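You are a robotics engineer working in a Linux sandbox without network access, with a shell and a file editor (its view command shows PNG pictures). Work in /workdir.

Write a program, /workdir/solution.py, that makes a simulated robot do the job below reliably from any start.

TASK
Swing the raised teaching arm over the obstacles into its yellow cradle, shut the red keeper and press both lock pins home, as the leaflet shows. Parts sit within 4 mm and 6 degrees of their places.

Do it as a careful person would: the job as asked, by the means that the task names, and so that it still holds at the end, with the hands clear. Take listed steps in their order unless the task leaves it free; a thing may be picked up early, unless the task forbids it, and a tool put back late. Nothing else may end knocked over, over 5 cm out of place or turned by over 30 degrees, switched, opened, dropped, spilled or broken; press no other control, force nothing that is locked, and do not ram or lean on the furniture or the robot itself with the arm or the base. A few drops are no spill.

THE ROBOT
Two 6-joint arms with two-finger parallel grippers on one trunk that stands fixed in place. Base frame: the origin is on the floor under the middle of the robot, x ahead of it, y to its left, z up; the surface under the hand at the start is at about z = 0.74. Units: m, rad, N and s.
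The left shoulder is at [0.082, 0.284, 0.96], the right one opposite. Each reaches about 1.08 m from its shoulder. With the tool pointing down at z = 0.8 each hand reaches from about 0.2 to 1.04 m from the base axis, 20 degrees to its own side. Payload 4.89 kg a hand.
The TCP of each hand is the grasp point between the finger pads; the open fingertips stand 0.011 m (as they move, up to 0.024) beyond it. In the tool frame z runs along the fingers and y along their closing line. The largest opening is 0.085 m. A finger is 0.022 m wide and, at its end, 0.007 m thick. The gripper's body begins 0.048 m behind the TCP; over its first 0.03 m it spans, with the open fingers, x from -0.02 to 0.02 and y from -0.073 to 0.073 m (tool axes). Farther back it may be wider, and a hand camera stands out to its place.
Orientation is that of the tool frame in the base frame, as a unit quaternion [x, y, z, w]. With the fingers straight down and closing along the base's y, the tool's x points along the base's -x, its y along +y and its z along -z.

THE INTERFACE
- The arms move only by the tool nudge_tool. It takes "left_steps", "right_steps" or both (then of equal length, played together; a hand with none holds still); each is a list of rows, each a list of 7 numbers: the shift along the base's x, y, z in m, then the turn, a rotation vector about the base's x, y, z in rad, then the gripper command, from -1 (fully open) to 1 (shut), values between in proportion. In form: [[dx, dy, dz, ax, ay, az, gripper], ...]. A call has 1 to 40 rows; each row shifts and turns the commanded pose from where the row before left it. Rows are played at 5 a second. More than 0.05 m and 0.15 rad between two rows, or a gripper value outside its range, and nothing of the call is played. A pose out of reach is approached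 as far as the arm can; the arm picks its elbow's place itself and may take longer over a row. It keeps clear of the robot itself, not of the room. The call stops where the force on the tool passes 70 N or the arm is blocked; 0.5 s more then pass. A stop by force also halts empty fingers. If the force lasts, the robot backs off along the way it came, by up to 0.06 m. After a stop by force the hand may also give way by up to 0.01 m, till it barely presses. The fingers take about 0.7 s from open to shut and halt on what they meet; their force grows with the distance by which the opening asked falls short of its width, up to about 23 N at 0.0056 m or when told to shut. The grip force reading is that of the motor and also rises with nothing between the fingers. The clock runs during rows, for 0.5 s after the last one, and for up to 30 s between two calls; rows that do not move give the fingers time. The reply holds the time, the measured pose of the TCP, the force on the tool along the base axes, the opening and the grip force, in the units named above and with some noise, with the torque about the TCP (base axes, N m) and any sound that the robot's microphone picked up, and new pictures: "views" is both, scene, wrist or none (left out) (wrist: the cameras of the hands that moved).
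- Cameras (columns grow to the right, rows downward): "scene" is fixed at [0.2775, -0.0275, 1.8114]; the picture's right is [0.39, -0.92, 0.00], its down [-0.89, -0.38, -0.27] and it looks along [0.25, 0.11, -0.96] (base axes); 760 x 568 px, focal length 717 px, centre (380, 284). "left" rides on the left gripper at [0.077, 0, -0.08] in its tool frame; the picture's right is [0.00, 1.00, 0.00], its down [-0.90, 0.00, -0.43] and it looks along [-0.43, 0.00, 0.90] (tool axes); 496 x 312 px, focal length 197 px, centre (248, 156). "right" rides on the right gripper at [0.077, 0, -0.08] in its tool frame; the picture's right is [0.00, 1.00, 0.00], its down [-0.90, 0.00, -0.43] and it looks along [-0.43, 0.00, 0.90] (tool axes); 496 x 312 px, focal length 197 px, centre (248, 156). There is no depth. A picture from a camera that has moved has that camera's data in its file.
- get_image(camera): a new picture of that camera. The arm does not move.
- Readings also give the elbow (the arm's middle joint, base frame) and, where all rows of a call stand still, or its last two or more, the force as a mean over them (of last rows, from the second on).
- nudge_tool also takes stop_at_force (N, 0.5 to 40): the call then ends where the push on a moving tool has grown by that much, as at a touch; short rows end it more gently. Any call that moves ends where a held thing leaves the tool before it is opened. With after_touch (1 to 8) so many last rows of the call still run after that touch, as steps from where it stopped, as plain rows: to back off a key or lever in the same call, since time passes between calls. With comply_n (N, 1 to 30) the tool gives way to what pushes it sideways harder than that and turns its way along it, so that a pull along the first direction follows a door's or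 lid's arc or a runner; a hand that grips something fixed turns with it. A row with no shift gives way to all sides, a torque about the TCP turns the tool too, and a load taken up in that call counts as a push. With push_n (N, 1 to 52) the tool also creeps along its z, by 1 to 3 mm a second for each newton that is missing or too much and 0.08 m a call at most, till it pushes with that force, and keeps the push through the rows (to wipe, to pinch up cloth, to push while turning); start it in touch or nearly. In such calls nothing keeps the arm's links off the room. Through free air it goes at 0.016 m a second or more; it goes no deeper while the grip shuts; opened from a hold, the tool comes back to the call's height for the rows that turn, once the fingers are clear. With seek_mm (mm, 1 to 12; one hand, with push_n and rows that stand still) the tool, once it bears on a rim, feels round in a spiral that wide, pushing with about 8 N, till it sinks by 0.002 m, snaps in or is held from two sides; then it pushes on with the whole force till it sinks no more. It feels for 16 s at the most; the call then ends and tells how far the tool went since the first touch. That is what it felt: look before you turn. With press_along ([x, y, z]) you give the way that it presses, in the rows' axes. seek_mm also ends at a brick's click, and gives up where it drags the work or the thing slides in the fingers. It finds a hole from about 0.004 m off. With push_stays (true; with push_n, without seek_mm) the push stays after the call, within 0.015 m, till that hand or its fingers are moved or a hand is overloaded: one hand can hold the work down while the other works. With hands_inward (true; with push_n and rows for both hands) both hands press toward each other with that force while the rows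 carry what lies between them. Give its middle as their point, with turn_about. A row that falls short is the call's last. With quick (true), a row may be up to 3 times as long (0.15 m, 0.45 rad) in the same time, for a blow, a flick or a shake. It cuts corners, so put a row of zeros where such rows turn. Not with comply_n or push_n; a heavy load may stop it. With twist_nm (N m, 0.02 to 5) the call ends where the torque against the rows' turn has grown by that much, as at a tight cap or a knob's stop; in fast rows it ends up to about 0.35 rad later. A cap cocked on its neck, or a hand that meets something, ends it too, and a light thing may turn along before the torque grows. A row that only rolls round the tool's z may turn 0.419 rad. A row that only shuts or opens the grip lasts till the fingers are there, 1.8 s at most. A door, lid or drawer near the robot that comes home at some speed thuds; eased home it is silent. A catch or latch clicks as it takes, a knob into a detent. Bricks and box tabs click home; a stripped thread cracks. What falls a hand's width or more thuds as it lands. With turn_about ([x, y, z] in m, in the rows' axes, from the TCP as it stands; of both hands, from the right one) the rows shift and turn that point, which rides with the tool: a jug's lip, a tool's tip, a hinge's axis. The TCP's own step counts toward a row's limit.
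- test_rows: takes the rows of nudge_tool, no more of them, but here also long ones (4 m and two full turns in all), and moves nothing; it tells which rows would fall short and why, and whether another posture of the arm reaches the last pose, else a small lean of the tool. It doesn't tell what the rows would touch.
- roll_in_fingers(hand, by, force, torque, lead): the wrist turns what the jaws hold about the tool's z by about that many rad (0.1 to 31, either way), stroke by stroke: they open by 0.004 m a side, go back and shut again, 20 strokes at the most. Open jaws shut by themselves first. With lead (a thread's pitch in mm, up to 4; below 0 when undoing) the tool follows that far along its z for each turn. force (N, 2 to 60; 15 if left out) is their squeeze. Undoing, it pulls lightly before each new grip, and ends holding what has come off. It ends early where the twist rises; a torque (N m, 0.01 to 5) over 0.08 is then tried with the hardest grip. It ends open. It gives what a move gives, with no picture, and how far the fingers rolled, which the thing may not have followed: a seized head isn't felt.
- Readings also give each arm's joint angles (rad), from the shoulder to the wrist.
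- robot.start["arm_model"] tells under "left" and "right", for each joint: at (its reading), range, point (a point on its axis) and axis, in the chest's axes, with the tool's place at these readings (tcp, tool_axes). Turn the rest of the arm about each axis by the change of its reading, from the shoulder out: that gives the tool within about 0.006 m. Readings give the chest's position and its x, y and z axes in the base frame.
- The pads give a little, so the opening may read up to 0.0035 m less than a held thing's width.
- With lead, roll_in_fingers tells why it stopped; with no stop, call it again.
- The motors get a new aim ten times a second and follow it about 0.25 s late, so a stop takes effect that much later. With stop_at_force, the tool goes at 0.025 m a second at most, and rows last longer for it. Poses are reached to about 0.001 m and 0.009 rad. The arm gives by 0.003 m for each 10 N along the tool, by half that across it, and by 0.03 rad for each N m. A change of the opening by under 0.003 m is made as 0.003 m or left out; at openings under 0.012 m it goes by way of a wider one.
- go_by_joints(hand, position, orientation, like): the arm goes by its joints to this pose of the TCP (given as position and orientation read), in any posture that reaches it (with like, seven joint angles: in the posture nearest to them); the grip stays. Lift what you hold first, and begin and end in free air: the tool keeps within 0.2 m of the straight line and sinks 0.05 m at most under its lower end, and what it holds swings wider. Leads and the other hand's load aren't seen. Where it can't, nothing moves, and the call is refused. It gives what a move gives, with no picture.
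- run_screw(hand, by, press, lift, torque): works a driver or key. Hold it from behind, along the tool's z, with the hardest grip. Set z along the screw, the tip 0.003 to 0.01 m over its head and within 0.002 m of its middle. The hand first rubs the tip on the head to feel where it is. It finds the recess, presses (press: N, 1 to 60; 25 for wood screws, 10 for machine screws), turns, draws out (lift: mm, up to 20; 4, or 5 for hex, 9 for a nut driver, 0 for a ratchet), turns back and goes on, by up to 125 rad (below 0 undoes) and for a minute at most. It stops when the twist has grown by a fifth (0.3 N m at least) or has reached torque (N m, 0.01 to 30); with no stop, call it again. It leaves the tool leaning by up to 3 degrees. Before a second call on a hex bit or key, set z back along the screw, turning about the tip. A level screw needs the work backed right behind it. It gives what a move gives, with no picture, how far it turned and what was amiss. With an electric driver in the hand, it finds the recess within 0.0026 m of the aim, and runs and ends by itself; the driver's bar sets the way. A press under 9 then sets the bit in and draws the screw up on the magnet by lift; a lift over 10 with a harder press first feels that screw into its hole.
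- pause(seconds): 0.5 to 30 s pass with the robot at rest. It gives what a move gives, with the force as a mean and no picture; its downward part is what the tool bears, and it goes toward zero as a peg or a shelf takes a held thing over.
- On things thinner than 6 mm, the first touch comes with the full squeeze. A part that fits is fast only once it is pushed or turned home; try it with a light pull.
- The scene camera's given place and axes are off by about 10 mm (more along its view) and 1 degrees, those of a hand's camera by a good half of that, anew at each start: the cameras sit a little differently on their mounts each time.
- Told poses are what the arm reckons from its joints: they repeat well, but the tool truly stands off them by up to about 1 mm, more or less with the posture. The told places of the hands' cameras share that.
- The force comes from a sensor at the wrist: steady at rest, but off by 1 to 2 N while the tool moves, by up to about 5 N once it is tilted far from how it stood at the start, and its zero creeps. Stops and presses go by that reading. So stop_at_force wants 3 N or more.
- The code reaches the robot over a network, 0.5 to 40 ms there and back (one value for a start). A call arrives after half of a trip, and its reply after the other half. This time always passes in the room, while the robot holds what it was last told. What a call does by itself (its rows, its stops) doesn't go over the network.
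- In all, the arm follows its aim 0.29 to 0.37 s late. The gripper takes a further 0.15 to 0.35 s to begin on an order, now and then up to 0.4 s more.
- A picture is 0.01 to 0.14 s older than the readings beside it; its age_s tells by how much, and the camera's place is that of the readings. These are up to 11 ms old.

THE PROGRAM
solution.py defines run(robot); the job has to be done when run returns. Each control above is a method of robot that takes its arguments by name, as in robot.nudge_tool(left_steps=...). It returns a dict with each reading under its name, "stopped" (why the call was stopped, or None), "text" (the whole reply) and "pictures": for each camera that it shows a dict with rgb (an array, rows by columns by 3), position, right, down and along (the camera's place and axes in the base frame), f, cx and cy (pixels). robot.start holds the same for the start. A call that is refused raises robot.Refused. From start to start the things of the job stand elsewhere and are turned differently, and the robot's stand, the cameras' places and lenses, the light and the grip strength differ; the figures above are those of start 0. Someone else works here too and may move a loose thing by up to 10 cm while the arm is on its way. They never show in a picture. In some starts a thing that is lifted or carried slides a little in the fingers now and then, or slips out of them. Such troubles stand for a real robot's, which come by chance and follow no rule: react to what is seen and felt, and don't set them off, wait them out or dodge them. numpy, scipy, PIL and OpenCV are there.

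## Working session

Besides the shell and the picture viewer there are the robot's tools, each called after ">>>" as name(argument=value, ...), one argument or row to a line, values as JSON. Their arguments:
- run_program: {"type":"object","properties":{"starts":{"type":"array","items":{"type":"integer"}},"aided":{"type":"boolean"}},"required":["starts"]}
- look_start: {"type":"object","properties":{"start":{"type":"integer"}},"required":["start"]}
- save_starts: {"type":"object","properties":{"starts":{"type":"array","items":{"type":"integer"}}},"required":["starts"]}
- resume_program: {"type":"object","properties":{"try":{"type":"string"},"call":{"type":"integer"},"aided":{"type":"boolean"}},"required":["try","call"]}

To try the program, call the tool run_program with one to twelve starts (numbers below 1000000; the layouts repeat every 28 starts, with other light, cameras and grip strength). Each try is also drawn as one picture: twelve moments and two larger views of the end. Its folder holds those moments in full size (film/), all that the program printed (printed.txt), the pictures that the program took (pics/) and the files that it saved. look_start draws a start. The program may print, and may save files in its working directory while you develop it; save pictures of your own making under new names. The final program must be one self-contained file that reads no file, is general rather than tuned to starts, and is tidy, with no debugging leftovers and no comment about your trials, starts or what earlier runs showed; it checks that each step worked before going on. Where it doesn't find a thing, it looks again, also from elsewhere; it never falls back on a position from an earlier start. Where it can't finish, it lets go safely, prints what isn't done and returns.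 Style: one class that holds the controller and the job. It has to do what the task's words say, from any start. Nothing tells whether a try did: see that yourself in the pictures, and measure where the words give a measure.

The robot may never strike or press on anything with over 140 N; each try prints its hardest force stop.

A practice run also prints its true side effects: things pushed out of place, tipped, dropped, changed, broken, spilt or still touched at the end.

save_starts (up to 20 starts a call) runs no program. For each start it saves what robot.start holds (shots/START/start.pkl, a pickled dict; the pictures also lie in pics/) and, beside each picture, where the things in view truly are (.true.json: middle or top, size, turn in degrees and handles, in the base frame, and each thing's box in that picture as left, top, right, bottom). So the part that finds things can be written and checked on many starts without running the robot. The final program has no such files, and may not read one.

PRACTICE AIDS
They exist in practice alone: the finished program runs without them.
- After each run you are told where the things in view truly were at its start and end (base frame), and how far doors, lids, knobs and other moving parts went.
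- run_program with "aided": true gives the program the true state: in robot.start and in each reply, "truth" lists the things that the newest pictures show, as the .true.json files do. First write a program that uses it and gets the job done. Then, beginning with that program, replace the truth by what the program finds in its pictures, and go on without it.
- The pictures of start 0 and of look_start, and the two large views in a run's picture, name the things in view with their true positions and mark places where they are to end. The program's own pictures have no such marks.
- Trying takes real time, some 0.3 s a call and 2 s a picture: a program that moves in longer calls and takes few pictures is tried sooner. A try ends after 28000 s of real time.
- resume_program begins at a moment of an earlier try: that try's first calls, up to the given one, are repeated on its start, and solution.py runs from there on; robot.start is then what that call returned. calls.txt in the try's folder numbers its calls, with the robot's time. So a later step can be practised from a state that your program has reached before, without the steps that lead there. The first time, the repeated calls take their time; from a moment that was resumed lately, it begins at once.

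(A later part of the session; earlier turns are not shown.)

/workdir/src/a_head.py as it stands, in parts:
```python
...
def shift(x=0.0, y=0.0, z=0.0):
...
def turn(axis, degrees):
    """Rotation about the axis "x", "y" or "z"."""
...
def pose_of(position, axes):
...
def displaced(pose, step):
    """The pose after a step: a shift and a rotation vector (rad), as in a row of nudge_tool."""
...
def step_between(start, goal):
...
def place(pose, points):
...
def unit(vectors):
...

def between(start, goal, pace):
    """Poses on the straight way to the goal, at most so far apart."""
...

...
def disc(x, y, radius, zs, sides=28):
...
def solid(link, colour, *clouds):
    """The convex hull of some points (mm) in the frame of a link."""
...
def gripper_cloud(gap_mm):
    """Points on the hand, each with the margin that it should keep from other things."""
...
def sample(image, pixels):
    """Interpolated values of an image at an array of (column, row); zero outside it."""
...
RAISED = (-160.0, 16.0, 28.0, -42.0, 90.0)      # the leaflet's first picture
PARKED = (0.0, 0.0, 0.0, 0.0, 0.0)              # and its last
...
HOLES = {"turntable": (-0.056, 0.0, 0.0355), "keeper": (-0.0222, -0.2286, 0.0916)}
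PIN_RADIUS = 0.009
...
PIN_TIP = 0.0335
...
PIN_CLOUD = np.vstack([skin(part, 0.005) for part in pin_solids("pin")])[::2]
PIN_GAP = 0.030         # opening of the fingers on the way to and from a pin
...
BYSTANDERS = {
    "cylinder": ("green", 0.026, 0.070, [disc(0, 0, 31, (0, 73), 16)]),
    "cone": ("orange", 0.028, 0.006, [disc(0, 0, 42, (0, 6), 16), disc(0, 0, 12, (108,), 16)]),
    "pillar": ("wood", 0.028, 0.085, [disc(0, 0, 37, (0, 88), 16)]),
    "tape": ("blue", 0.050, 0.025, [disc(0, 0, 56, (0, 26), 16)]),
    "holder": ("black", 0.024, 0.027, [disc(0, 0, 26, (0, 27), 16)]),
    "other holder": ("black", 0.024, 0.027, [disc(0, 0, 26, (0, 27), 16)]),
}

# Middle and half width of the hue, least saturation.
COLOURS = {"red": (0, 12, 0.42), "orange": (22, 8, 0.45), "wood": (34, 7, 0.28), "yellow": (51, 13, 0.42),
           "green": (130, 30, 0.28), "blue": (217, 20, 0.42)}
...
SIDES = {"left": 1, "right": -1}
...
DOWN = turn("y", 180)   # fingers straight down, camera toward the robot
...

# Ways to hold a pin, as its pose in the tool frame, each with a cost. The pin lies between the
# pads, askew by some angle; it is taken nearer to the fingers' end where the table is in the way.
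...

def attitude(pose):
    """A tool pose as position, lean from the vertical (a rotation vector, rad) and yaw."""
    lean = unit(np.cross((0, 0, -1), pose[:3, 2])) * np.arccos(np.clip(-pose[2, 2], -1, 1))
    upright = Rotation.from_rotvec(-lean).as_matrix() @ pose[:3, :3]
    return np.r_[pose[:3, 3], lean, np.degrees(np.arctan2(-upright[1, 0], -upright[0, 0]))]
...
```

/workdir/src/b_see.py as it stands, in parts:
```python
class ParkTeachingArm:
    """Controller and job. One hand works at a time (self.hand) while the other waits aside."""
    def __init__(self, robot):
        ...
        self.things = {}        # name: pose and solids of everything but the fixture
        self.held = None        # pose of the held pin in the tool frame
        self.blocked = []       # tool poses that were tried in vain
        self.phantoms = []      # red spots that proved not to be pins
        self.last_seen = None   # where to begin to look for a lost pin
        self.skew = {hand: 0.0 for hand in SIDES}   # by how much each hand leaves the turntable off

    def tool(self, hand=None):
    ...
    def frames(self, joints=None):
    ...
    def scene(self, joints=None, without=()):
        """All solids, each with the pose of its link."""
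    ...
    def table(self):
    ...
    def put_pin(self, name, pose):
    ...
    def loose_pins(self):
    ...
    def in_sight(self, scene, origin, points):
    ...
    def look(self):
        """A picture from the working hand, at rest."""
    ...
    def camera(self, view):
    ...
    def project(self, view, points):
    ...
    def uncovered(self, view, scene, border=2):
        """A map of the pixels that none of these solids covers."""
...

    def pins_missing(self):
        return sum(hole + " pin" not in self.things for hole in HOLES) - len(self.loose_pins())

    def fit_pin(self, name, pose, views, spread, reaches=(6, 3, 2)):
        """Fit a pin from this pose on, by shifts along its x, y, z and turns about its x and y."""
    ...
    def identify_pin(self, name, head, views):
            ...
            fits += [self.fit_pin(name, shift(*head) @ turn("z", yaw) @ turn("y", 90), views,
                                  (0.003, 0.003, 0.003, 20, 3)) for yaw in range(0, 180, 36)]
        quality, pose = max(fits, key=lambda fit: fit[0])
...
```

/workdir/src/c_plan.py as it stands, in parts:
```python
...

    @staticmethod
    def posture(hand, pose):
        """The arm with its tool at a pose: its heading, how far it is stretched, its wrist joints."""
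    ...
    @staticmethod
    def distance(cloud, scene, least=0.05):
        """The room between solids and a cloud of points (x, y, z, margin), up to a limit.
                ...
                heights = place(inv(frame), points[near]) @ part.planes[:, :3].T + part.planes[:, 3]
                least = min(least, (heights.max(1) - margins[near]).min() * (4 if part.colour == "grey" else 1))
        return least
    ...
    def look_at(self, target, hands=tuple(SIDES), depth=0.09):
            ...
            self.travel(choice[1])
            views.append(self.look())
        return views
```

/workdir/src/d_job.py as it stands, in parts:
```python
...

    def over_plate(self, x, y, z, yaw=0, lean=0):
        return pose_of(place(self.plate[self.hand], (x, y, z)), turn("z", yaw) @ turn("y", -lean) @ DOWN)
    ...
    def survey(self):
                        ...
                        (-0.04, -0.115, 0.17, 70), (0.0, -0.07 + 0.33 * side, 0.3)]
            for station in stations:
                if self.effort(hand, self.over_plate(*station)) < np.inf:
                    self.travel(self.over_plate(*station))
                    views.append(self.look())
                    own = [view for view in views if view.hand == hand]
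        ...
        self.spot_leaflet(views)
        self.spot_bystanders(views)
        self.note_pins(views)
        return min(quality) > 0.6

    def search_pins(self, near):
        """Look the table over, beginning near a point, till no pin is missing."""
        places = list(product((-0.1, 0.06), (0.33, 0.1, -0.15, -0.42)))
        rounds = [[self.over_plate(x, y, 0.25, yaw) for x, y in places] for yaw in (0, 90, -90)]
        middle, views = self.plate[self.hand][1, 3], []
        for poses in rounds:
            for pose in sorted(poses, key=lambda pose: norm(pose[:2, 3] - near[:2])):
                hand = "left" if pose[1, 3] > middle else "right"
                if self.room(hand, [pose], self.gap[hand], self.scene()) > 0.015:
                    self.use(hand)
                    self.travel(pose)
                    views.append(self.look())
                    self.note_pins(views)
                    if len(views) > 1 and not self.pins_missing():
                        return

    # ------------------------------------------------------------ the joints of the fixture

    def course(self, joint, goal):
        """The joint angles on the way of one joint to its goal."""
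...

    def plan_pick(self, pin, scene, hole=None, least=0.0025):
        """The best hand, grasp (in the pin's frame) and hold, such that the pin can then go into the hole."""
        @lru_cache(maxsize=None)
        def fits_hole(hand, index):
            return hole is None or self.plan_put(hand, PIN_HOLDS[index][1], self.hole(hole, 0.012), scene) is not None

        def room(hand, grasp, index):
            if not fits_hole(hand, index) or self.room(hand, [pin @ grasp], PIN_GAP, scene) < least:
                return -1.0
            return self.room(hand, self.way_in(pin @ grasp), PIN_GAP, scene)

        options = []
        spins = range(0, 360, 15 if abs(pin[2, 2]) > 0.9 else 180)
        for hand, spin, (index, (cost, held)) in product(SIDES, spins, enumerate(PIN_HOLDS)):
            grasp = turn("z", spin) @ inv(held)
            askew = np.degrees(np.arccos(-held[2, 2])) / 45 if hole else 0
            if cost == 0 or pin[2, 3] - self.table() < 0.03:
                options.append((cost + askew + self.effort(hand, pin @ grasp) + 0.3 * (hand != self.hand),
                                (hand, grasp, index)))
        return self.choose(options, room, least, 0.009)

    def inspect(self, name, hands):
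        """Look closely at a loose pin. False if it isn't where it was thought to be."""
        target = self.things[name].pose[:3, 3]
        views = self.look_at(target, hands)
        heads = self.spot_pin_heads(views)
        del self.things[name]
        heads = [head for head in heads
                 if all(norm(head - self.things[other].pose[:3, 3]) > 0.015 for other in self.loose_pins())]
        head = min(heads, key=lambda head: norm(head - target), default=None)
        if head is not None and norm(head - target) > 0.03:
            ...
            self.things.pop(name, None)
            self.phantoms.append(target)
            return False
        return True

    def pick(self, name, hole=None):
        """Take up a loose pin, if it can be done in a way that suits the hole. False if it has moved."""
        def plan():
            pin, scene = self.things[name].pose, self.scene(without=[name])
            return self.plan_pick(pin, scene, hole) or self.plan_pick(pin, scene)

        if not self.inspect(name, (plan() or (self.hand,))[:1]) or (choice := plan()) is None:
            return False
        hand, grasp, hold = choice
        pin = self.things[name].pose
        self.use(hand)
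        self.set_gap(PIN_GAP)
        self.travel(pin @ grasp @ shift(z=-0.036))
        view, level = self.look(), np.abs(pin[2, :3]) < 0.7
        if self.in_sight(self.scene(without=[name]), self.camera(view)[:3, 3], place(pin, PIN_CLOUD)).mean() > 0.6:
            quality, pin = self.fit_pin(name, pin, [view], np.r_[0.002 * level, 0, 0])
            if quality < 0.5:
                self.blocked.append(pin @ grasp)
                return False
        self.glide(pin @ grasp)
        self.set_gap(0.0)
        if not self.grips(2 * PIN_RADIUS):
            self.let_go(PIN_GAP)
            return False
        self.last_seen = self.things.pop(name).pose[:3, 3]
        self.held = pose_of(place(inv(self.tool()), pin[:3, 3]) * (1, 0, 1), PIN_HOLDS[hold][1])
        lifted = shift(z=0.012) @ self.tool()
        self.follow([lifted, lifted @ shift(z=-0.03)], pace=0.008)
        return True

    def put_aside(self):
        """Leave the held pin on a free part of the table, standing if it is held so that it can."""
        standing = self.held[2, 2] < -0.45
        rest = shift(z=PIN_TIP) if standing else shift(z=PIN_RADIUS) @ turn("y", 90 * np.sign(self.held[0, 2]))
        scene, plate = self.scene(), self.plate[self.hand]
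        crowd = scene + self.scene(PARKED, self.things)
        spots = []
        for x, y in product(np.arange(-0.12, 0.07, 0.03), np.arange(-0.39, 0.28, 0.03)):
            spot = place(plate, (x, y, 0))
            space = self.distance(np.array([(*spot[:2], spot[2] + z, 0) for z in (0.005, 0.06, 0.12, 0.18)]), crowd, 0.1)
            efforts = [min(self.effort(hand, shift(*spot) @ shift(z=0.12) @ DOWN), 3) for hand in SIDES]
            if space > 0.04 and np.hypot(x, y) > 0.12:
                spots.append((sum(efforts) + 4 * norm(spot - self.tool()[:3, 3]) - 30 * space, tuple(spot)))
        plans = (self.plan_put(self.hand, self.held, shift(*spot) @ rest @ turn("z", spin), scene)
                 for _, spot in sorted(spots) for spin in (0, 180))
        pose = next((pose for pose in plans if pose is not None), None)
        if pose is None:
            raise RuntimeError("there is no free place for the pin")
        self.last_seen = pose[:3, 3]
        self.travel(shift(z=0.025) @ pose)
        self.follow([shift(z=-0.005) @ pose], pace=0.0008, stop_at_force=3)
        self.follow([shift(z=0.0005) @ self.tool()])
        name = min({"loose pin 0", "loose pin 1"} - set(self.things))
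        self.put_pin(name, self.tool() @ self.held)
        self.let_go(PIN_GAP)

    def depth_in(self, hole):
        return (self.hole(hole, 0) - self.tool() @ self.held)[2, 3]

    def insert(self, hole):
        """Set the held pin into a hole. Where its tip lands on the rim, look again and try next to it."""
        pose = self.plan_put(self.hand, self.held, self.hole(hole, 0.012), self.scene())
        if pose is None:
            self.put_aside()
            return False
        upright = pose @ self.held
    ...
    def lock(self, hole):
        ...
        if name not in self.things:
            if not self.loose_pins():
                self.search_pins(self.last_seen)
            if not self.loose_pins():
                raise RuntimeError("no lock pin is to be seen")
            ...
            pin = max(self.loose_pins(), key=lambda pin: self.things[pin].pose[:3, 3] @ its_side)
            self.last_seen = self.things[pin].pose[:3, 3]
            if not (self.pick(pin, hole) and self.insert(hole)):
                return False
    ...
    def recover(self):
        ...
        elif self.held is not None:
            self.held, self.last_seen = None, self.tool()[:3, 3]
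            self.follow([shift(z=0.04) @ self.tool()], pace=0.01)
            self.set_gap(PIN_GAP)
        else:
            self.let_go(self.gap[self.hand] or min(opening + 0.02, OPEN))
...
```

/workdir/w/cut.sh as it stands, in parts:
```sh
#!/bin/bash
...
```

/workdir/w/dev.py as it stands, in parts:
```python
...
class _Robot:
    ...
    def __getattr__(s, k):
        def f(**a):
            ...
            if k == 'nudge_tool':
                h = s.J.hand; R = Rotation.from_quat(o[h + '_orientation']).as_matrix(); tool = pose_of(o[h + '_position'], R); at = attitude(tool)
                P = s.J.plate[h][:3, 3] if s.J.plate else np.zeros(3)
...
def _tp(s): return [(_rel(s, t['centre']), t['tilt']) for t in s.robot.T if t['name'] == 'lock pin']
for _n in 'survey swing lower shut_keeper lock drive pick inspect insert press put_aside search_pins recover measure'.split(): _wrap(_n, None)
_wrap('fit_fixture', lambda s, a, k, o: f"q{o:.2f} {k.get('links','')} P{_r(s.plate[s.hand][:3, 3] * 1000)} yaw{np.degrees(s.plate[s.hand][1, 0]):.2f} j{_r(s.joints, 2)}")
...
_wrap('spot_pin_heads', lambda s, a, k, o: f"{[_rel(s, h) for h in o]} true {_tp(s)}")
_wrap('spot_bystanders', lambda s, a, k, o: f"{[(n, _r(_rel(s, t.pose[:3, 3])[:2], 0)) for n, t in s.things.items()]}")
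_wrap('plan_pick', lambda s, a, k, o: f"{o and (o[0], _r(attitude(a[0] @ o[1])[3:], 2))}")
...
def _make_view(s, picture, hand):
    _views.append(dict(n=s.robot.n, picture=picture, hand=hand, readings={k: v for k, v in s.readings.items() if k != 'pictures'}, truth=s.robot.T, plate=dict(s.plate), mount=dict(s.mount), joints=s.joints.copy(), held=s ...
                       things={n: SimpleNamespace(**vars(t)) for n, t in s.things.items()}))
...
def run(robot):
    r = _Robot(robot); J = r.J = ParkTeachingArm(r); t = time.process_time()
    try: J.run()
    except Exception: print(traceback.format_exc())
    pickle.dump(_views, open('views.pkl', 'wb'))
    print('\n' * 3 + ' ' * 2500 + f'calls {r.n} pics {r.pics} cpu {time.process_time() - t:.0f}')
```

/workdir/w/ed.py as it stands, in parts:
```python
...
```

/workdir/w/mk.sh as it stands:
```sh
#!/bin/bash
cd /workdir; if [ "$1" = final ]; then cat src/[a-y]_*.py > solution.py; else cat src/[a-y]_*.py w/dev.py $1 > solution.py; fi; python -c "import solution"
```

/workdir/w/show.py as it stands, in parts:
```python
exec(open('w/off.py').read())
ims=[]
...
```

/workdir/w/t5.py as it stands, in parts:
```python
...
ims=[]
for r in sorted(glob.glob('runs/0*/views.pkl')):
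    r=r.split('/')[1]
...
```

View /workdir/w/a.png

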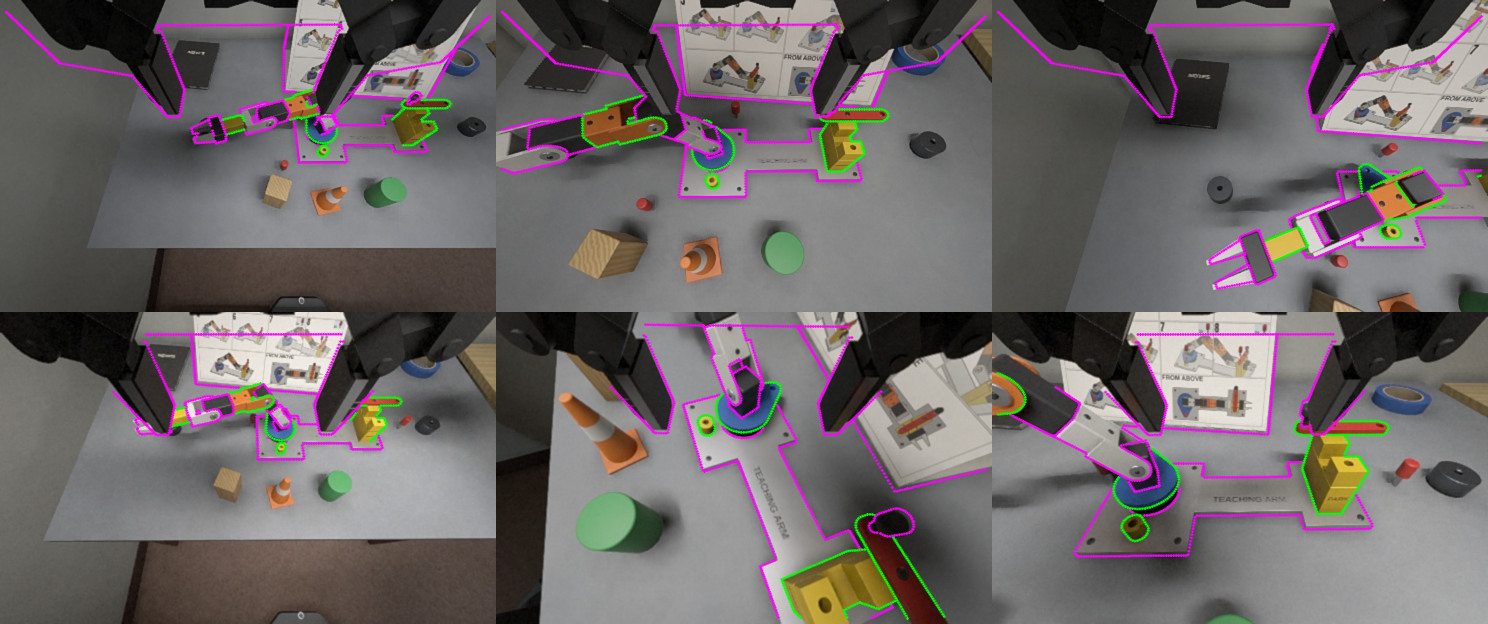

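```bash
cd /workdir && python - <<'E'
exec(open('w/ed.py').read())
method(B,'spot_bystanders','''
    def note_bystanders(self, views):
        """Find the obstacles, the holders and the tape as upright patches of their colour and size.

        The evidence for each place on the table is kept; newer views outweigh older ones.
        """
        grid = place(self.plate[self.hand], TABLE_GRID)
        in_front = self.scene(without=[name for name in self.things if name != "leaflet"])
        free = [self.uncovered(view, in_front + view.gripper) for view in views]
        vacant = np.ones(len(grid), bool)
        for name, (colour, radius, height, shape) in BYSTANDERS.items():
            inner = np.vstack([disc(0, 0, 0.8 * radius, (height,), 6), [(0, 0, 0.5 * height), (0, 0, 0)]])
            total, count = self.evidence.get(name, (0.0, 1.0))
            for view, mask in zip(views, free):
                away = unit((grid - self.camera(view)[:3, 3]) * (1, 1, 0)) * 1.4 * radius
                aside, top = np.cross(away, (0, 0, 1)), (0, 0, height)
                outer = np.stack([top + aside, top - aside, top + away, -away], axis=1)
                inside, outside = (self.project(view, grid[:, None] + points) for points in (inner, outer))
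                match = sample(view.shows[colour], inside).mean(1) * (1 - sample(view.shows[colour], outside).mean(1))
                seen = sample(mask, inside).min(1) * sample(mask, outside).mean(1) ** 2
                total, count = (1 - 0.35 * seen) * total + seen * match, (1 - 0.35 * seen) * count + seen
            self.evidence[name] = total, count
            self.things.pop(name, None)
            score = vacant * total / count
            if score.max() > 0.35:
                peak = norm(grid - grid[score.argmax()], axis=1) < radius
                foot = np.average(grid[peak], axis=0, weights=np.maximum(score[peak] - 0.75 * score.max(), 0))
                self.things[name] = SimpleNamespace(pose=shift(*foot), solids=[solid(name, colour, *shape)], score=score.max())
                vacant &= norm(grid - foot, axis=1) > radius + 0.025
''')
sub(A,'''
# Middle and half width of the hue''','''TABLE_GRID = np.array(list(product(np.arange(-0.33, 0.42, 0.007), np.arange(-0.65, 0.55, 0.007), [0.0])))

# Middle and half width of the hue''')
sub(B,'''        self.held = None        # pose''','''        self.evidence = {}      # for each bystander, how well each place on the table has matched it
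        self.held = None        # pose''')
sub(D,"self.spot_bystanders(views)","self.note_bystanders(views)")
sub(C,'''            views.append(self.look())
        return views''','''            views.append(self.look())
        self.note_bystanders(views)
        return views''')
sub('w/dev.py',"""_wrap('spot_bystanders', lambda s, a, k, o: f"{[(n, _r(_rel(s, t.pose[:3, 3])[:2], 0)) for n, t in s.things.items()]}")""",
"""_TRUE = {'cylinder': [(-170, -110)], 'cone': [(-180, 10)], 'pillar': [(-170, 130)], 'tape': [(265, -490)], 'holder': [(20, 300), (20, -420)], 'other holder': [(20, 300), (20, -420)]}
def _odd(s): return [(n, _r(_rel(s, s.things[n].pose[:3, 3])[:2], 0) if n in s.things else None) for n, p in _TRUE.items() if n not in s.things or norm(np.array(p) - _rel(s, s.things[n].pose[:3, 3])[:2], axis=1).min() > (40 if n == 'tape' else 12)]
_wrap('note_bystanders', lambda s, a, k, o: _odd(s) or None)""")
E
cat > w/t6.py <<'E'
exec(open('w/off.py').read())
TRUE = {'cylinder': [(-170, -110)], 'cone': [(-180, 10)], 'pillar': [(-170, 130)], 'tape': [(280, -500)], 'holder': [(20, 300), (20, -420)], 'other holder': [(20, 300), (20, -420)]}
for r in sorted(glob.glob('runs/0*/views.pkl')):
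    r=r.split('/')[1]
    if not r.startswith(tuple(sys.argv[1:])): continue
    D=views(r); k=next(i for i,d in enumerate(D) if 'cone' in d['things'])
    J,_=restore(D,k); J.joints=np.array(RAISED); J.note_bystanders([restore(D,i,k)[1] for i in range(k)]); ev=J.evidence; last=None; out=[]; lo={}
    for i in range(k-1,len(D)):
        if i>=k:
            if D[i]['held'] is not None or D[i]['readings'][D[i]['hand']+'_position'][2]<0.83: continue
            J,v=restore(D,i); J.evidence=ev; J.note_bystanders([v])
        P=J.plate[J.hand][:2,3]; odd={}
        for n,p in TRUE.items():
            if n not in J.things: odd[n]=None; continue
            q=(J.things[n].pose[:2,3]-P)*1000
            if norm(np.array(p)-q,axis=1).min()>(45 if n=='tape' else 14): odd[n]=(*q.round().astype(int).tolist(),round(float(getattr(J.things[n],'score',0)),2))
            else: lo[n]=min(lo.get(n,1),getattr(J.things[n],'score',0))
        if set(odd)!=last: out.append(f'{i}:{odd}'.replace("'",""))
        last=set(odd)
    print(r,*out,'| min',np.round(list(lo.values()),2))
E
python w/t6.py 010 011
```

```text
010_start1 11:{other holder: (-281, 80, 0.49)} 22:{} | min [0.92 0.74 0.82 0.51 0.97 0.71]
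010_start12 11:{other holder: (185, 417, 0.45)} 12:{} | min [0.96 0.85 0.74 0.6  0.86 0.52]
010_start13 11:{other holder: (372, 407, 0.48)} 27:{} | min [0.94 0.82 0.79 0.47 0.92 0.7 ]
010_start17 11:{} | min [0.94 0.8  0.72 0.4  0.93 0.6 ]
010_start18 11:{} | min [0.96 0.82 0.61 0.58 0.82 0.6 ]
010_start2 13:{other holder: (187, 421, 0.53)} 14:{} | min [0.93 0.79 0.86 0.65 0.97 0.62]
011_start11 11:{} 14:{other holder: (-297, -100, 0.47)} 15:{} | min [0.97 0.73 0.83 0.56 0.93 0.46]
011_start12 11:{other holder: (186, 417, 0.45)} 12:{} | min [0.97 0.81 0.74 0.61 0.75 0.61]
011_start16 13:{other holder: (185, 420, 0.53)} 15:{} | min [0.92 0.78 0.87 0.64 0.96 0.7 ]
011_start18 11:{} | min [0.96 0.82 0.61 0.56 0.83 0.6 ]
011_start19 13:{tape: None} 35:{} | min [0.96 0.73 0.82 0.95 0.62 0.36]
011_start25 11:{} | min [0.95 0.75 0.86 0.49 0.94 0.63]
011_start7 11:{} | min [0.91 0.87 0.66 0.44 0.96 0.6 ]
011_start9 11:{} | min [0.95 0.88 0.75 0.56 0.85 0.54]
```

```bash
cd /workdir && grep "spot_pin_heads" runs/011_start12/printed.txt | tail -4 | cut -c1-200; python - <<'E'
exec(open('w/ed.py').read())
sub(B,", score=score.max())",")")
method(B,'note_pins','''
    def note_pins(self, views, known=()):
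        """Take the best attested heads in these views for the loose pins, but for those already known."""
        for name in set(self.loose_pins()) - set(known):
            del self.things[name]
        heads = self.new_heads(views)
        heads.sort(key=lambda head: sum(norm(head - phantom) < 0.015 for phantom in self.phantoms))
        for head in heads[:self.pins_missing()]:
            self.add_loose_pin(shift(*head))

    def new_heads(self, views):
        return [head for head in self.spot_pin_heads(views)
                if all(norm(head - self.things[name].pose[:3, 3]) > 0.016 for name in self.loose_pins())]
''')
s=open(B).read()
blk='''    def pins_missing(self):
        return sum(hole + " pin" not in self.things for hole in HOLES) - len(self.loose_pins())

'''
s=s.replace(blk,'').replace('''    @staticmethod
    def first_hits''','''    def add_loose_pin(self, pose):
        self.put_pin(min({"loose pin 0", "loose pin 1"} - set(self.things)), pose)

'''+blk+'''    @staticmethod
    def first_hits''')
open(B,'w').write(s)
sub(B,"        self.last_seen = None   # where to begin to look for a lost pin\n","")
method(D,'over_plate','''
    def over_plate(self, hand, x, y, z, yaw=0, lean=0):
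        """A pose to look from, over a point of the plate's frame or as near to it as the arm reaches."""
        pose = pose_of(place(self.plate[hand], (x, y, z)), turn("z", yaw) @ turn("y", -lean) @ DOWN)
        return min((shift(-back) @ pose for back in np.arange(0, 0.2, 0.02)),
                   key=lambda option: self.effort(hand, option) == np.inf)
''')
sub(D,'''            for station in stations:
                if self.effort(hand, self.over_plate(*station)) < np.inf:
                    self.travel(self.over_plate(*station))
''','''            for pose in (self.over_plate(hand, *station) for station in stations):
                if self.effort(hand, pose) < np.inf:
                    self.travel(pose)
''')
sub(D,'''        self.note_pins(views)
        return min(quality) > 0.6
''','''        self.note_pins(views)
        if min(quality) > 0.6 and self.pins_missing():
            self.search_pins(self.frames()["hand"][:3, 3])
        return min(quality) > 0.6
''')
method(D,'search_pins','''
    def search_pins(self, near):
        """Look the table over, beginning near a point, till no pin is missing."""
        places = sorted(product((-0.1, 0.06), (0.35, 0.12, -0.12, -0.3, -0.48), (0.25,)),
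                        key=lambda point: norm(place(self.plate[self.hand], point)[:2] - near[:2]))
        views, known = [], self.loose_pins()
        for some, yaw in product((places[:4], places[4:]), (0, 90, -90)):
            for point in some:
                poses = [(hand, self.over_plate(hand, *point, yaw)) for hand in SIDES]
                choice = self.choose([(self.effort(*option) + (option[0] != self.hand), option) for option in poses],
                                     lambda hand, pose: self.room(hand, [pose], self.gap[hand], self.scene()), 0.015, 0.02)
                if choice:
                    self.use(choice[0])
                    self.travel(choice[1])
                    views.append(self.look())
                    self.note_pins(views[-12:], known)
                    if len(views) > 2 and not self.pins_missing():
                        return
''')
sub(D,'''        heads = self.spot_pin_heads(views)
        del self.things[name]
        heads = [head for head in heads
                 if all(norm(head - self.things[other].pose[:3, 3]) > 0.015 for other in self.loose_pins())]
        head = min(heads, key''','''        del self.things[name]
        head = min(self.new_heads(views), key''')
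sub(D,'''            self.phantoms.append(target)
''','''            self.phantoms.append(target)
            self.search_pins(target)
''')
sub(D,"        self.last_seen = self.things.pop(name).pose[:3, 3]\n","        del self.things[name]\n")
sub(D,"        self.last_seen = pose[:3, 3]\n","")
sub(D,'''        name = min({"loose pin 0", "loose pin 1"} - set(self.things))
        self.put_pin(name, self.tool() @ self.held)
''','''        self.add_loose_pin(self.tool() @ self.held)
''')
sub(D,'''            if not self.loose_pins():
                self.search_pins(self.last_seen)
''','''            if not self.loose_pins():
                self.search_pins(self.hole(hole, 0)[:3, 3])
''')
sub(D,"            self.last_seen = self.things[pin].pose[:3, 3]\n","")
sub(D,'''            self.held, self.last_seen = None, self.tool()[:3, 3]
            self.follow([shift(z=0.04) @ self.tool()], pace=0.01)
            self.set_gap(PIN_GAP)
''','''            self.held = None
            self.follow([shift(z=0.04) @ self.tool()], pace=0.01)
            self.set_gap(PIN_GAP)
            self.search_pins(self.tool()[:3, 3])
''')
sub(D,'''            if space > 0.04 and np.hypot(x, y) > 0.12:
                spots.append((sum(efforts) + 4 * norm(spot - self.tool()[:3, 3]) - 30 * space, tuple(spot)))
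''','''            if space > 0.03 and np.hypot(x, y) > 0.11:
                spots.append((0.4 * sum(efforts) + 10 * norm(spot - self.tool()[:3, 3]) - 25 * space, tuple(spot)))
''')
sub(D,"np.arange(-0.12, 0.07, 0.03), np.arange(-0.39, 0.28, 0.03)","np.arange(-0.12, 0.1, 0.03), np.arange(-0.45, 0.37, 0.03)")
E
w/mk.sh
cat > w/t7.py <<'E'
exec(open('w/off.py').read())
rng=np.random.default_rng(int(sys.argv[2])); D=views(sys.argv[1]); J,_=restore(D,len(D)-1)
for n in ('keeper pin','turntable pin'): J.things.pop(n,None)
sc=J.scene(); P=J.plate[J.hand]; res=[]
def clear(p): 
    c=place(p,PIN_CLOUD); return min(J.distance(np.c_[c,np.zeros(len(c))],sc),c[:,2].min()-P[2,3])
while len(res)<int(sys.argv[3]):
    x,y,yaw=rng.uniform(-0.12,0.11),rng.uniform(-0.33,0.11),rng.uniform(0,360)
    best=None
    for t in range(-24,25,4):
        for z in np.arange(0.009,0.0185,0.001):
            p=P@shift(x,y,z)@turn('z',yaw)@turn('y',90+t)
            if clear(p)>-0.0003:
                h=place(p,(0,0,-0.006))[2]
                if best is None or h<best[0]: best=h,p
                break
    if best is None: continue
    p=best[1]; t=time.time(); k=0 if J.plan_pick(p,sc) else 1 if hasattr(J,'plan_sweep') and J.plan_sweep(p,sc) else 2
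    res.append((p,k,time.time()-t))
print(np.bincount([r[1] for r in res]),'max t',max(r[2] for r in res))
im=np.full((560,1000,3),255,np.uint8)
def px(q): q=np.atleast_2d(q)-P[:3,3]; return np.c_[280-q[:,1]*2000,280-q[:,0]*2000].round().astype(np.int32)
for part,f in sc: cv2.polylines(im,[cv2.convexHull(px(place(f,part.points)))],True,(120,120,120))
for p,k,_ in res:
    a,b=px(place(p,[(0,0,0),(0,0,-0.0335)])); c=[(0,180,0),(255,100,0),(0,0,255)][k]; cv2.circle(im,tuple(map(int,a)),5,c,-1); cv2.line(im,tuple(map(int,a)),tuple(map(int,b)),c)
cv2.imwrite('w/a.png',im)
E
time python w/t7.py 011_start9 0 300
```

```text
 * spot_pin_heads [[-119.6, -171.5, 33.5]] true [([-122.9, -145.8, 8.5], 90), ([-55.9, 0.2, 36.5], 0)] (0.0s)
 * spot_pin_heads [[-113.7, -150.7, 9.3]] true [([-122.9, -145.8, 8.5], 90), ([-55.9, 0.2, 36.5], 0)] (0.0s)
 * spot_pin_heads [[-113.6, -150.7, 9.3]] true [([-122.9, -145.8, 8.5], 90), ([-55.9, 0.2, 36.5], 0)] (0.0s)
 * spot_pin_heads [[-121.4, -300.4, 9.2]] true [([-131.9, -303.8, 8.5], 90), ([-55.9, 0.2, 36.5], 0)] (0.0s)
[124   0 176] max t 0.13113832473754883
real	0m35.767s
user	0m35.905s
sys	0m0.048s
```

View /workdir/w/a.png

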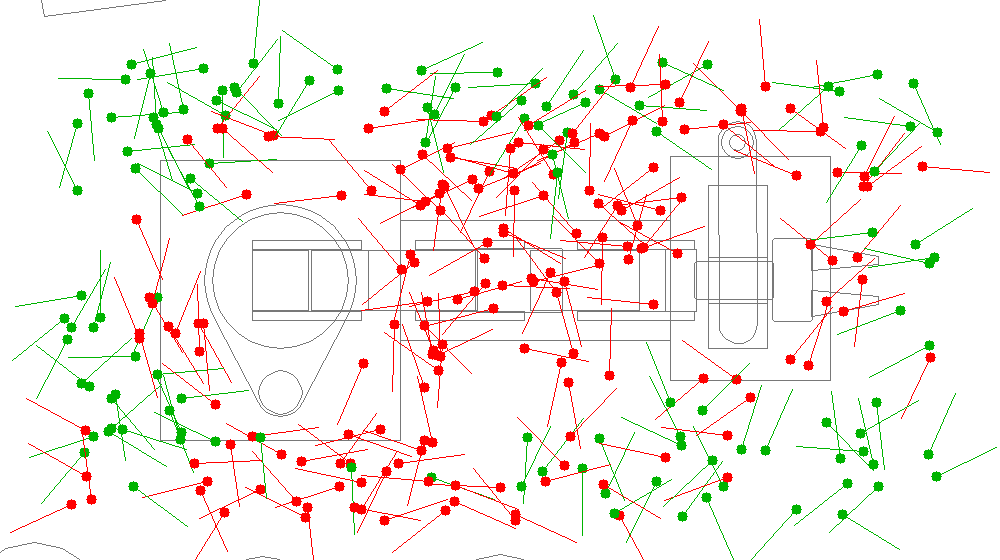

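```bash
cd /workdir && python - <<'E'
exec(open('w/ed.py').read())
s=open(A).read()
a=s.index('# Ways to hold a pin'); b=s.index('\n\ndef attitude')
s=s[:a]+'''# Ways to hold a pin: a cost, the pin's pose in the tool frame, the opening on the way to it.
# In a true hold the pin lies flat against the pads, askew by some angle; it is taken nearer to
# the fingers' end where the table is in the way.
TRUE_HOLDS = [(cost, shift(x * np.sign(askew), 0, z) @ turn("y", 180 - askew), PIN_GAP)
              for askew in (0, 15, -15, 30, -30, 45, -45, 60, -60, 75, -75, 90, -90, 110, -110, 135, -135)
              for cost, x, z in ((0.0, 0.0, 0.016), (0.3, 0.0, 0.0185), (0.8, 0.006, 0.0195))]
# A rough hold, across the corners or by the ends, only serves to get a lying pin out of a tight place.
ROUGH_HOLDS = [(3 + cost + abs(roll) / 8, shift(0.006 * np.sign(lean), 0, 0.0195 + abs(roll) / 6000) @ turn("y", lean)
                @ turn("x", roll) @ turn("z", way * skew + half) @ turn("y", 90) @ shift(z=along), gap)
               for cost, skew, along, gap in ((0, 10, 0, 0.03), (0.3, 25, 0, 0.036), (0.8, 45, 0, 0.042),
                                              (0.5, 82, 0.0105, 0.056))
               for lean, roll, way, half in product((0, 20, -20, 40, -40, 56, -56), (0, 10, -10), (1, -1), (0, 180))]
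'''+s[b:]
open(A,'w').write(s)
method(D,'plan_pick','''
    def plan_pick(self, pin, scene, hole=None, least=0.0025):
        """The best hand, grasp (in the pin's frame) and hold, such that the pin can then go into the hole."""
        lying = abs(pin[2, 2]) < 0.9
        holds = TRUE_HOLDS + ROUGH_HOLDS * (lying and not hole)

        @lru_cache(maxsize=None)
        def fits_hole(hand, index):
            return not hole or self.plan_put(hand, holds[index][1], self.hole(hole, 0.012), scene) is not None

        def room(hand, grasp, index):
            gap = holds[index][2]
            if self.room(hand, [pin @ grasp], gap, scene) < least or not fits_hole(hand, index):
                return -1.0
            return self.room(hand, self.way_in(pin @ grasp), gap, scene)

        options = []
        for hand, spin, (index, (cost, held, _)) in product(SIDES, range(0, 360, 180 if lying else 15), enumerate(holds)):
            grasp = turn("z", spin) @ inv(held)
            askew = np.degrees(np.arccos(-held[2, 2])) / 45 if hole else 0
            if cost == 0 or pin[2, 3] - self.table() < 0.03:
                options.append((cost + askew + self.effort(hand, pin @ grasp) + 0.3 * (hand != self.hand),
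                                (hand, grasp, index)))
        choice = self.choose(options, room, least, 0.009)
        return choice and (*choice[:2], *holds[choice[2]][1:])
''')
E
python - <<'E'
exec(open('/workdir/src/a_head.py').read())
np.set_printoptions(precision=4,suppress=True)
for askew in (45,135):
    held=shift(0.006,0,0.0195)@turn('y',180-askew)
    for spin in (0,180):
        tool=shift(z=0.009)@turn('y',90)@turn('z',spin)@inv(held)
        if tool[2,2]<0: print(askew,place(tool,gripper_cloud(30)[:,:3])[:,2].min())
for lean in (40,-40):
    held=shift(0.006*np.sign(lean),0,0.0195)@turn('y',lean)@turn('y',90)
    for spin in (0,180):
        tool=shift(z=0.009)@turn('y',90)@turn('z',spin)@inv(held)
        if tool[2,2]<0: print('lean',lean,place(tool,gripper_cloud(30)[:300,:3])[:,2].min())
E
```

```text
45 0.002464262173106496
135 -0.006021019201132079
lean 40 0.002535789711186346
lean -40 0.002535789711186346
```

```bash
cd /workdir && python - <<'E'
exec(open('w/ed.py').read())
sub(A,'shift(x * np.sign(askew), 0, z)','shift(x * np.sign(askew * (90 - abs(askew))), 0, z)')
E
time python w/t7.py 011_start9 0 300
```

```text
[256   0  44] max t 1.1966333389282227
real	2m25.373s
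user	2m25.493s
sys	0m0.056s
```

View /workdir/w/a.png

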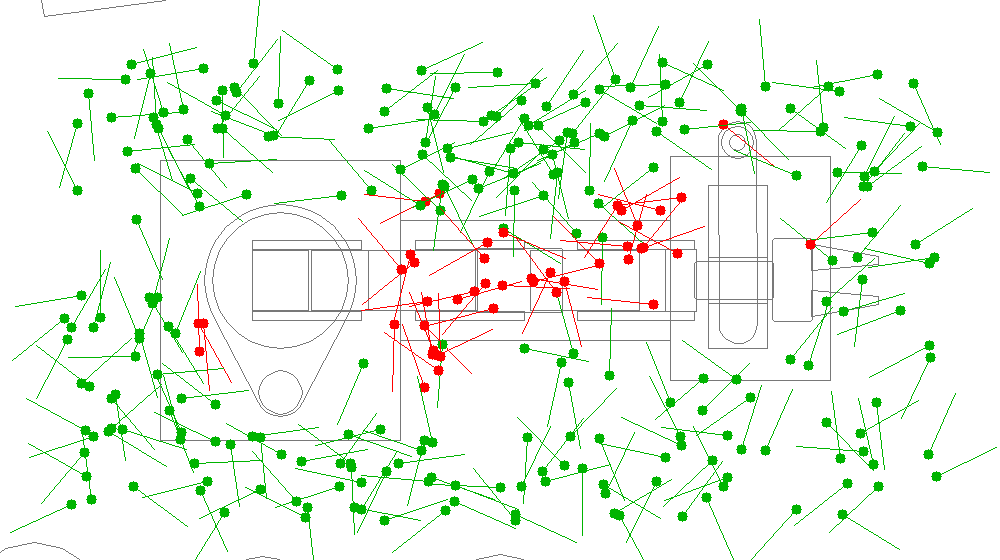

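```bash
cd /workdir && python - <<'E'
exec(open('w/ed.py').read())
sub(A,'''def between(start''','''def bend(start, goal):
    """The rotation vector that takes one direction to another."""
    axis = np.cross(start, goal)
    return unit(axis) * np.arctan2(norm(axis), np.dot(start, goal))


def between(start''')
sub(A,"    lean = unit(np.cross((0, 0, -1), pose[:3, 2])) * np.arccos(np.clip(-pose[2, 2], -1, 1))\n","    lean = bend((0, 0, -1), pose[:3, 2])\n")
method(D,'plan_put','''
    def plan_put(self, hand, held, pin, scene):
        """The best tool pose for leaving a held pin upright at a pose, turned about its axis at will."""
        poses = [pin @ turn("z", yaw) @ inv(held) for yaw in range(0, 360, 15)]
        choice = self.choose([(self.effort(hand, pose), (pose,)) for pose in poses],
                             lambda pose: self.room(hand, self.way_in(pose) + [shift(z=0.04) @ pose], PIN_GAP, scene),
                             0.002, 0.006)
        return choice and choice[0]
''')
method(D,'pick','''
    def pick(self, name, hole=None):
        """Take up a loose pin, if it can be done in a way that suits the hole. False if it isn't got."""
        def plan():
            pin, scene = self.things[name].pose, self.scene(without=[name])
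            return self.plan_pick(pin, scene, hole) or self.plan_pick(pin, scene)

        if not self.inspect(name, (plan() or (self.hand,))[:1]) or (choice := plan()) is None:
            return False
        hand, grasp, held, gap = choice
        pin = self.things[name].pose
        self.use(hand)
        self.set_gap(gap)
        self.travel(pin @ grasp @ shift(z=-0.036))
        view, level = self.look(), np.abs(pin[2, :3]) < 0.7
        if self.in_sight(self.scene(without=[name]), self.camera(view)[:3, 3], place(pin, PIN_CLOUD)).mean() > 0.6:
            quality, pin = self.fit_pin(name, pin, [view], np.r_[0.002 * level, 0, 0])
            if quality < 0.4:
                self.blocked.append(pin @ grasp)
                return False
        self.glide(pin @ grasp)
        self.set_gap(0.0)
        width = self.readings[hand + "_finger_gap"]
        if not (abs(width - 2 * PIN_RADIUS) < 0.003 if is_true_hold(held) else width > 0.006):
            self.blocked.append(pin @ grasp)
            self.let_go(gap)
            return False
        del self.things[name]
        self.held = pose_of(place(inv(self.tool()), pin[:3, 3]) * (1, 0, 1), held)
        lifted = shift(z=0.004) @ self.tool()
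        if pin[2, 2] > 0.9:
            lifted = shift(z=0.012) @ lifted
        self.follow([lifted, lifted @ shift(z=-0.034)], pace=0.008)
        return True
''')
sub(A,'''def attitude(pose):''','''def is_true_hold(held):
    return abs(held[1, 2]) < 0.1


def attitude(pose):''')
method(D,'put_aside','''
    def put_aside(self):
        """Leave the held pin on a free part of the table nearby, where it can be taken up well again.

        It is left standing if it is held so that it can be, and lying otherwise.
        """
        rest = DOWN @ self.held
        standing = is_true_hold(self.held) and rest[2, 2] > 0.45
        height, axis = (PIN_TIP, (0, 0, 1)) if standing else (PIN_RADIUS, rest[:3, 2] * (1, 1, 0))
        rest = displaced(pose_of((0, 0, height), rest), np.r_[0, 0, 0, bend(rest[:3, 2], axis)])
        gap = max(self.readings[self.hand + "_finger_gap"] + 0.012, PIN_GAP)
        hole = next(hole for hole in HOLES if hole + " pin" not in self.things)
        scene, parked, options = self.scene(), self.scene(PARKED), []
        for x, y in product(np.arange(-0.12, 0.1, 0.03), np.arange(-0.45, 0.37, 0.03)):
            spot = place(self.plate[self.hand], (x, y, 0))
            column = np.array([(*spot[:2], spot[2] + z, 0) for z in (0.005, 0.06, 0.12, 0.18)])
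            space = self.distance(column, scene + parked, 0.09, plate_counts=1.5)
            if space > 0.035 and np.hypot(x, y) > 0.11:
                for pose in (shift(*spot) @ turn("z", yaw) @ rest @ inv(self.held) for yaw in range(0, 360, 30)):
                    way = norm(step_between(self.tool(), pose) * (10, 10, 10, 0.3, 0.3, 0.3))
                    options.append((self.effort(self.hand, pose) + way - 20 * space, (pose,)))

        def room(pose):
            space = self.room(self.hand, self.way_in(pose) + [shift(z=0.04) @ pose], gap, scene)
            return space if space > 0.005 and self.plan_pick(pose @ self.held, parked, hole, 0.005) else -1.0

        choice = self.choose(options, room, 0.005, 0.005)
        if choice is None:
            raise RuntimeError("there is no free place for the pin")
        self.travel(shift(z=0.025) @ choice[0])
        self.follow([shift(z=-0.005) @ choice[0]], pace=0.0008, stop_at_force=3)
        self.follow([shift(z=0.0005) @ self.tool()])
        self.add_loose_pin(self.tool() @ self.held)
        self.let_go(gap)
''')
sub(C,'''    def distance(cloud, scene, least=0.05):''','''    def distance(cloud, scene, least=0.05, plate_counts=4):''')
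sub(C,'''(4 if part.colour == "grey" else 1)''','''(plate_counts if part.colour == "grey" else 1)''')
sub(D,'''        if pose is None:
            self.put_aside()
''','''        if pose is None or not is_true_hold(self.held):
            self.put_aside()
''')
sub(B,"(0.003, 0.003, 0.003, 20, 3)","(0.003, 0.003, 0.003, 20, 7)")
E
cat > w/x_drop.py <<'E'

# test harness: let the pin go at a few places near the fixture to practise fetching it back
_insert = ParkTeachingArm.insert
def insert(s, hole):
    if not hasattr(s, 'rng'): s.rng = np.random.default_rng(int(abs(s.mount['left'][0, 3]) * 1e8) % 100000); s.drops = {}
    pose = s.plan_put(s.hand, s.held, s.hole(hole, 0.012), s.scene()) if is_true_hold(s.held) else None
    if pose is not None and s.drops.get(hole, 0) < 2:
        s.drops[hole] = s.drops.get(hole, 0) + 1
        for _ in range(50):
            d = np.r_[s.rng.normal(0, 0.03, 2), s.rng.uniform(0.035, 0.07)]
            if s.room(s.hand, [shift(*d) @ pose], 0.03, s.scene(), s.held) > 0.008: break
        s.travel(shift(*d) @ pose); print('TESTDROP', _rel(s, (s.tool() @ s.held)[:3, 3]))
        s.held = None; s.set_gap(PIN_GAP); s.follow([shift(z=0.04) @ s.tool()]); s.search_pins(s.tool()[:3, 3]); return False
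    return _insert(s, hole)
ParkTeachingArm.insert = insert
E
sed -i "s/ + ' ' \* 2500 + / + /" w/dev.py; sed -i "s/^def run(robot):\n    r = _Robot/&/" w/dev.py; python - <<'E'
s=open('/workdir/w/dev.py').read()
s=s.replace('''    try: J.run()
    except Exception: print(traceback.format_exc())
''','''    import contextlib
    with open('log.txt', 'w') as f, contextlib.redirect_stdout(f):
        try: J.run()
        except Exception: print(traceback.format_exc())
        print(f'calls {r.n} pics {r.pics} cpu {time.process_time() - t:.0f}')
''')
s=s[:s.index("    print('\\n' * 3")]
open('/workdir/w/dev.py','w').write(s)
E
sed -i 's/printed.txt/log.txt/' w/cut.sh w/log.py; for d in runs/0*; do [ -f $d/printed.txt ] && cp $d/printed.txt $d/log.txt 2>/dev/null; done; w/mk.sh w/x_drop.py; tail -12 w/dev.py
```

```text
                       things={n: SimpleNamespace(**vars(t)) for n, t in s.things.items()}))
    print('   view', len(_views) - 1, '#', s.robot.n)
    return _mv(s, picture, hand)
ParkTeachingArm.make_view = _make_view
def run(robot):
    r = _Robot(robot); J = r.J = ParkTeachingArm(r); t = time.process_time()
    import contextlib
    with open('log.txt', 'w') as f, contextlib.redirect_stdout(f):
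        try: J.run()
        except Exception: print(traceback.format_exc())
        print(f'calls {r.n} pics {r.pics} cpu {time.process_time() - t:.0f}')
    pickle.dump(_views, open('views.pkl', 'wb'))
```

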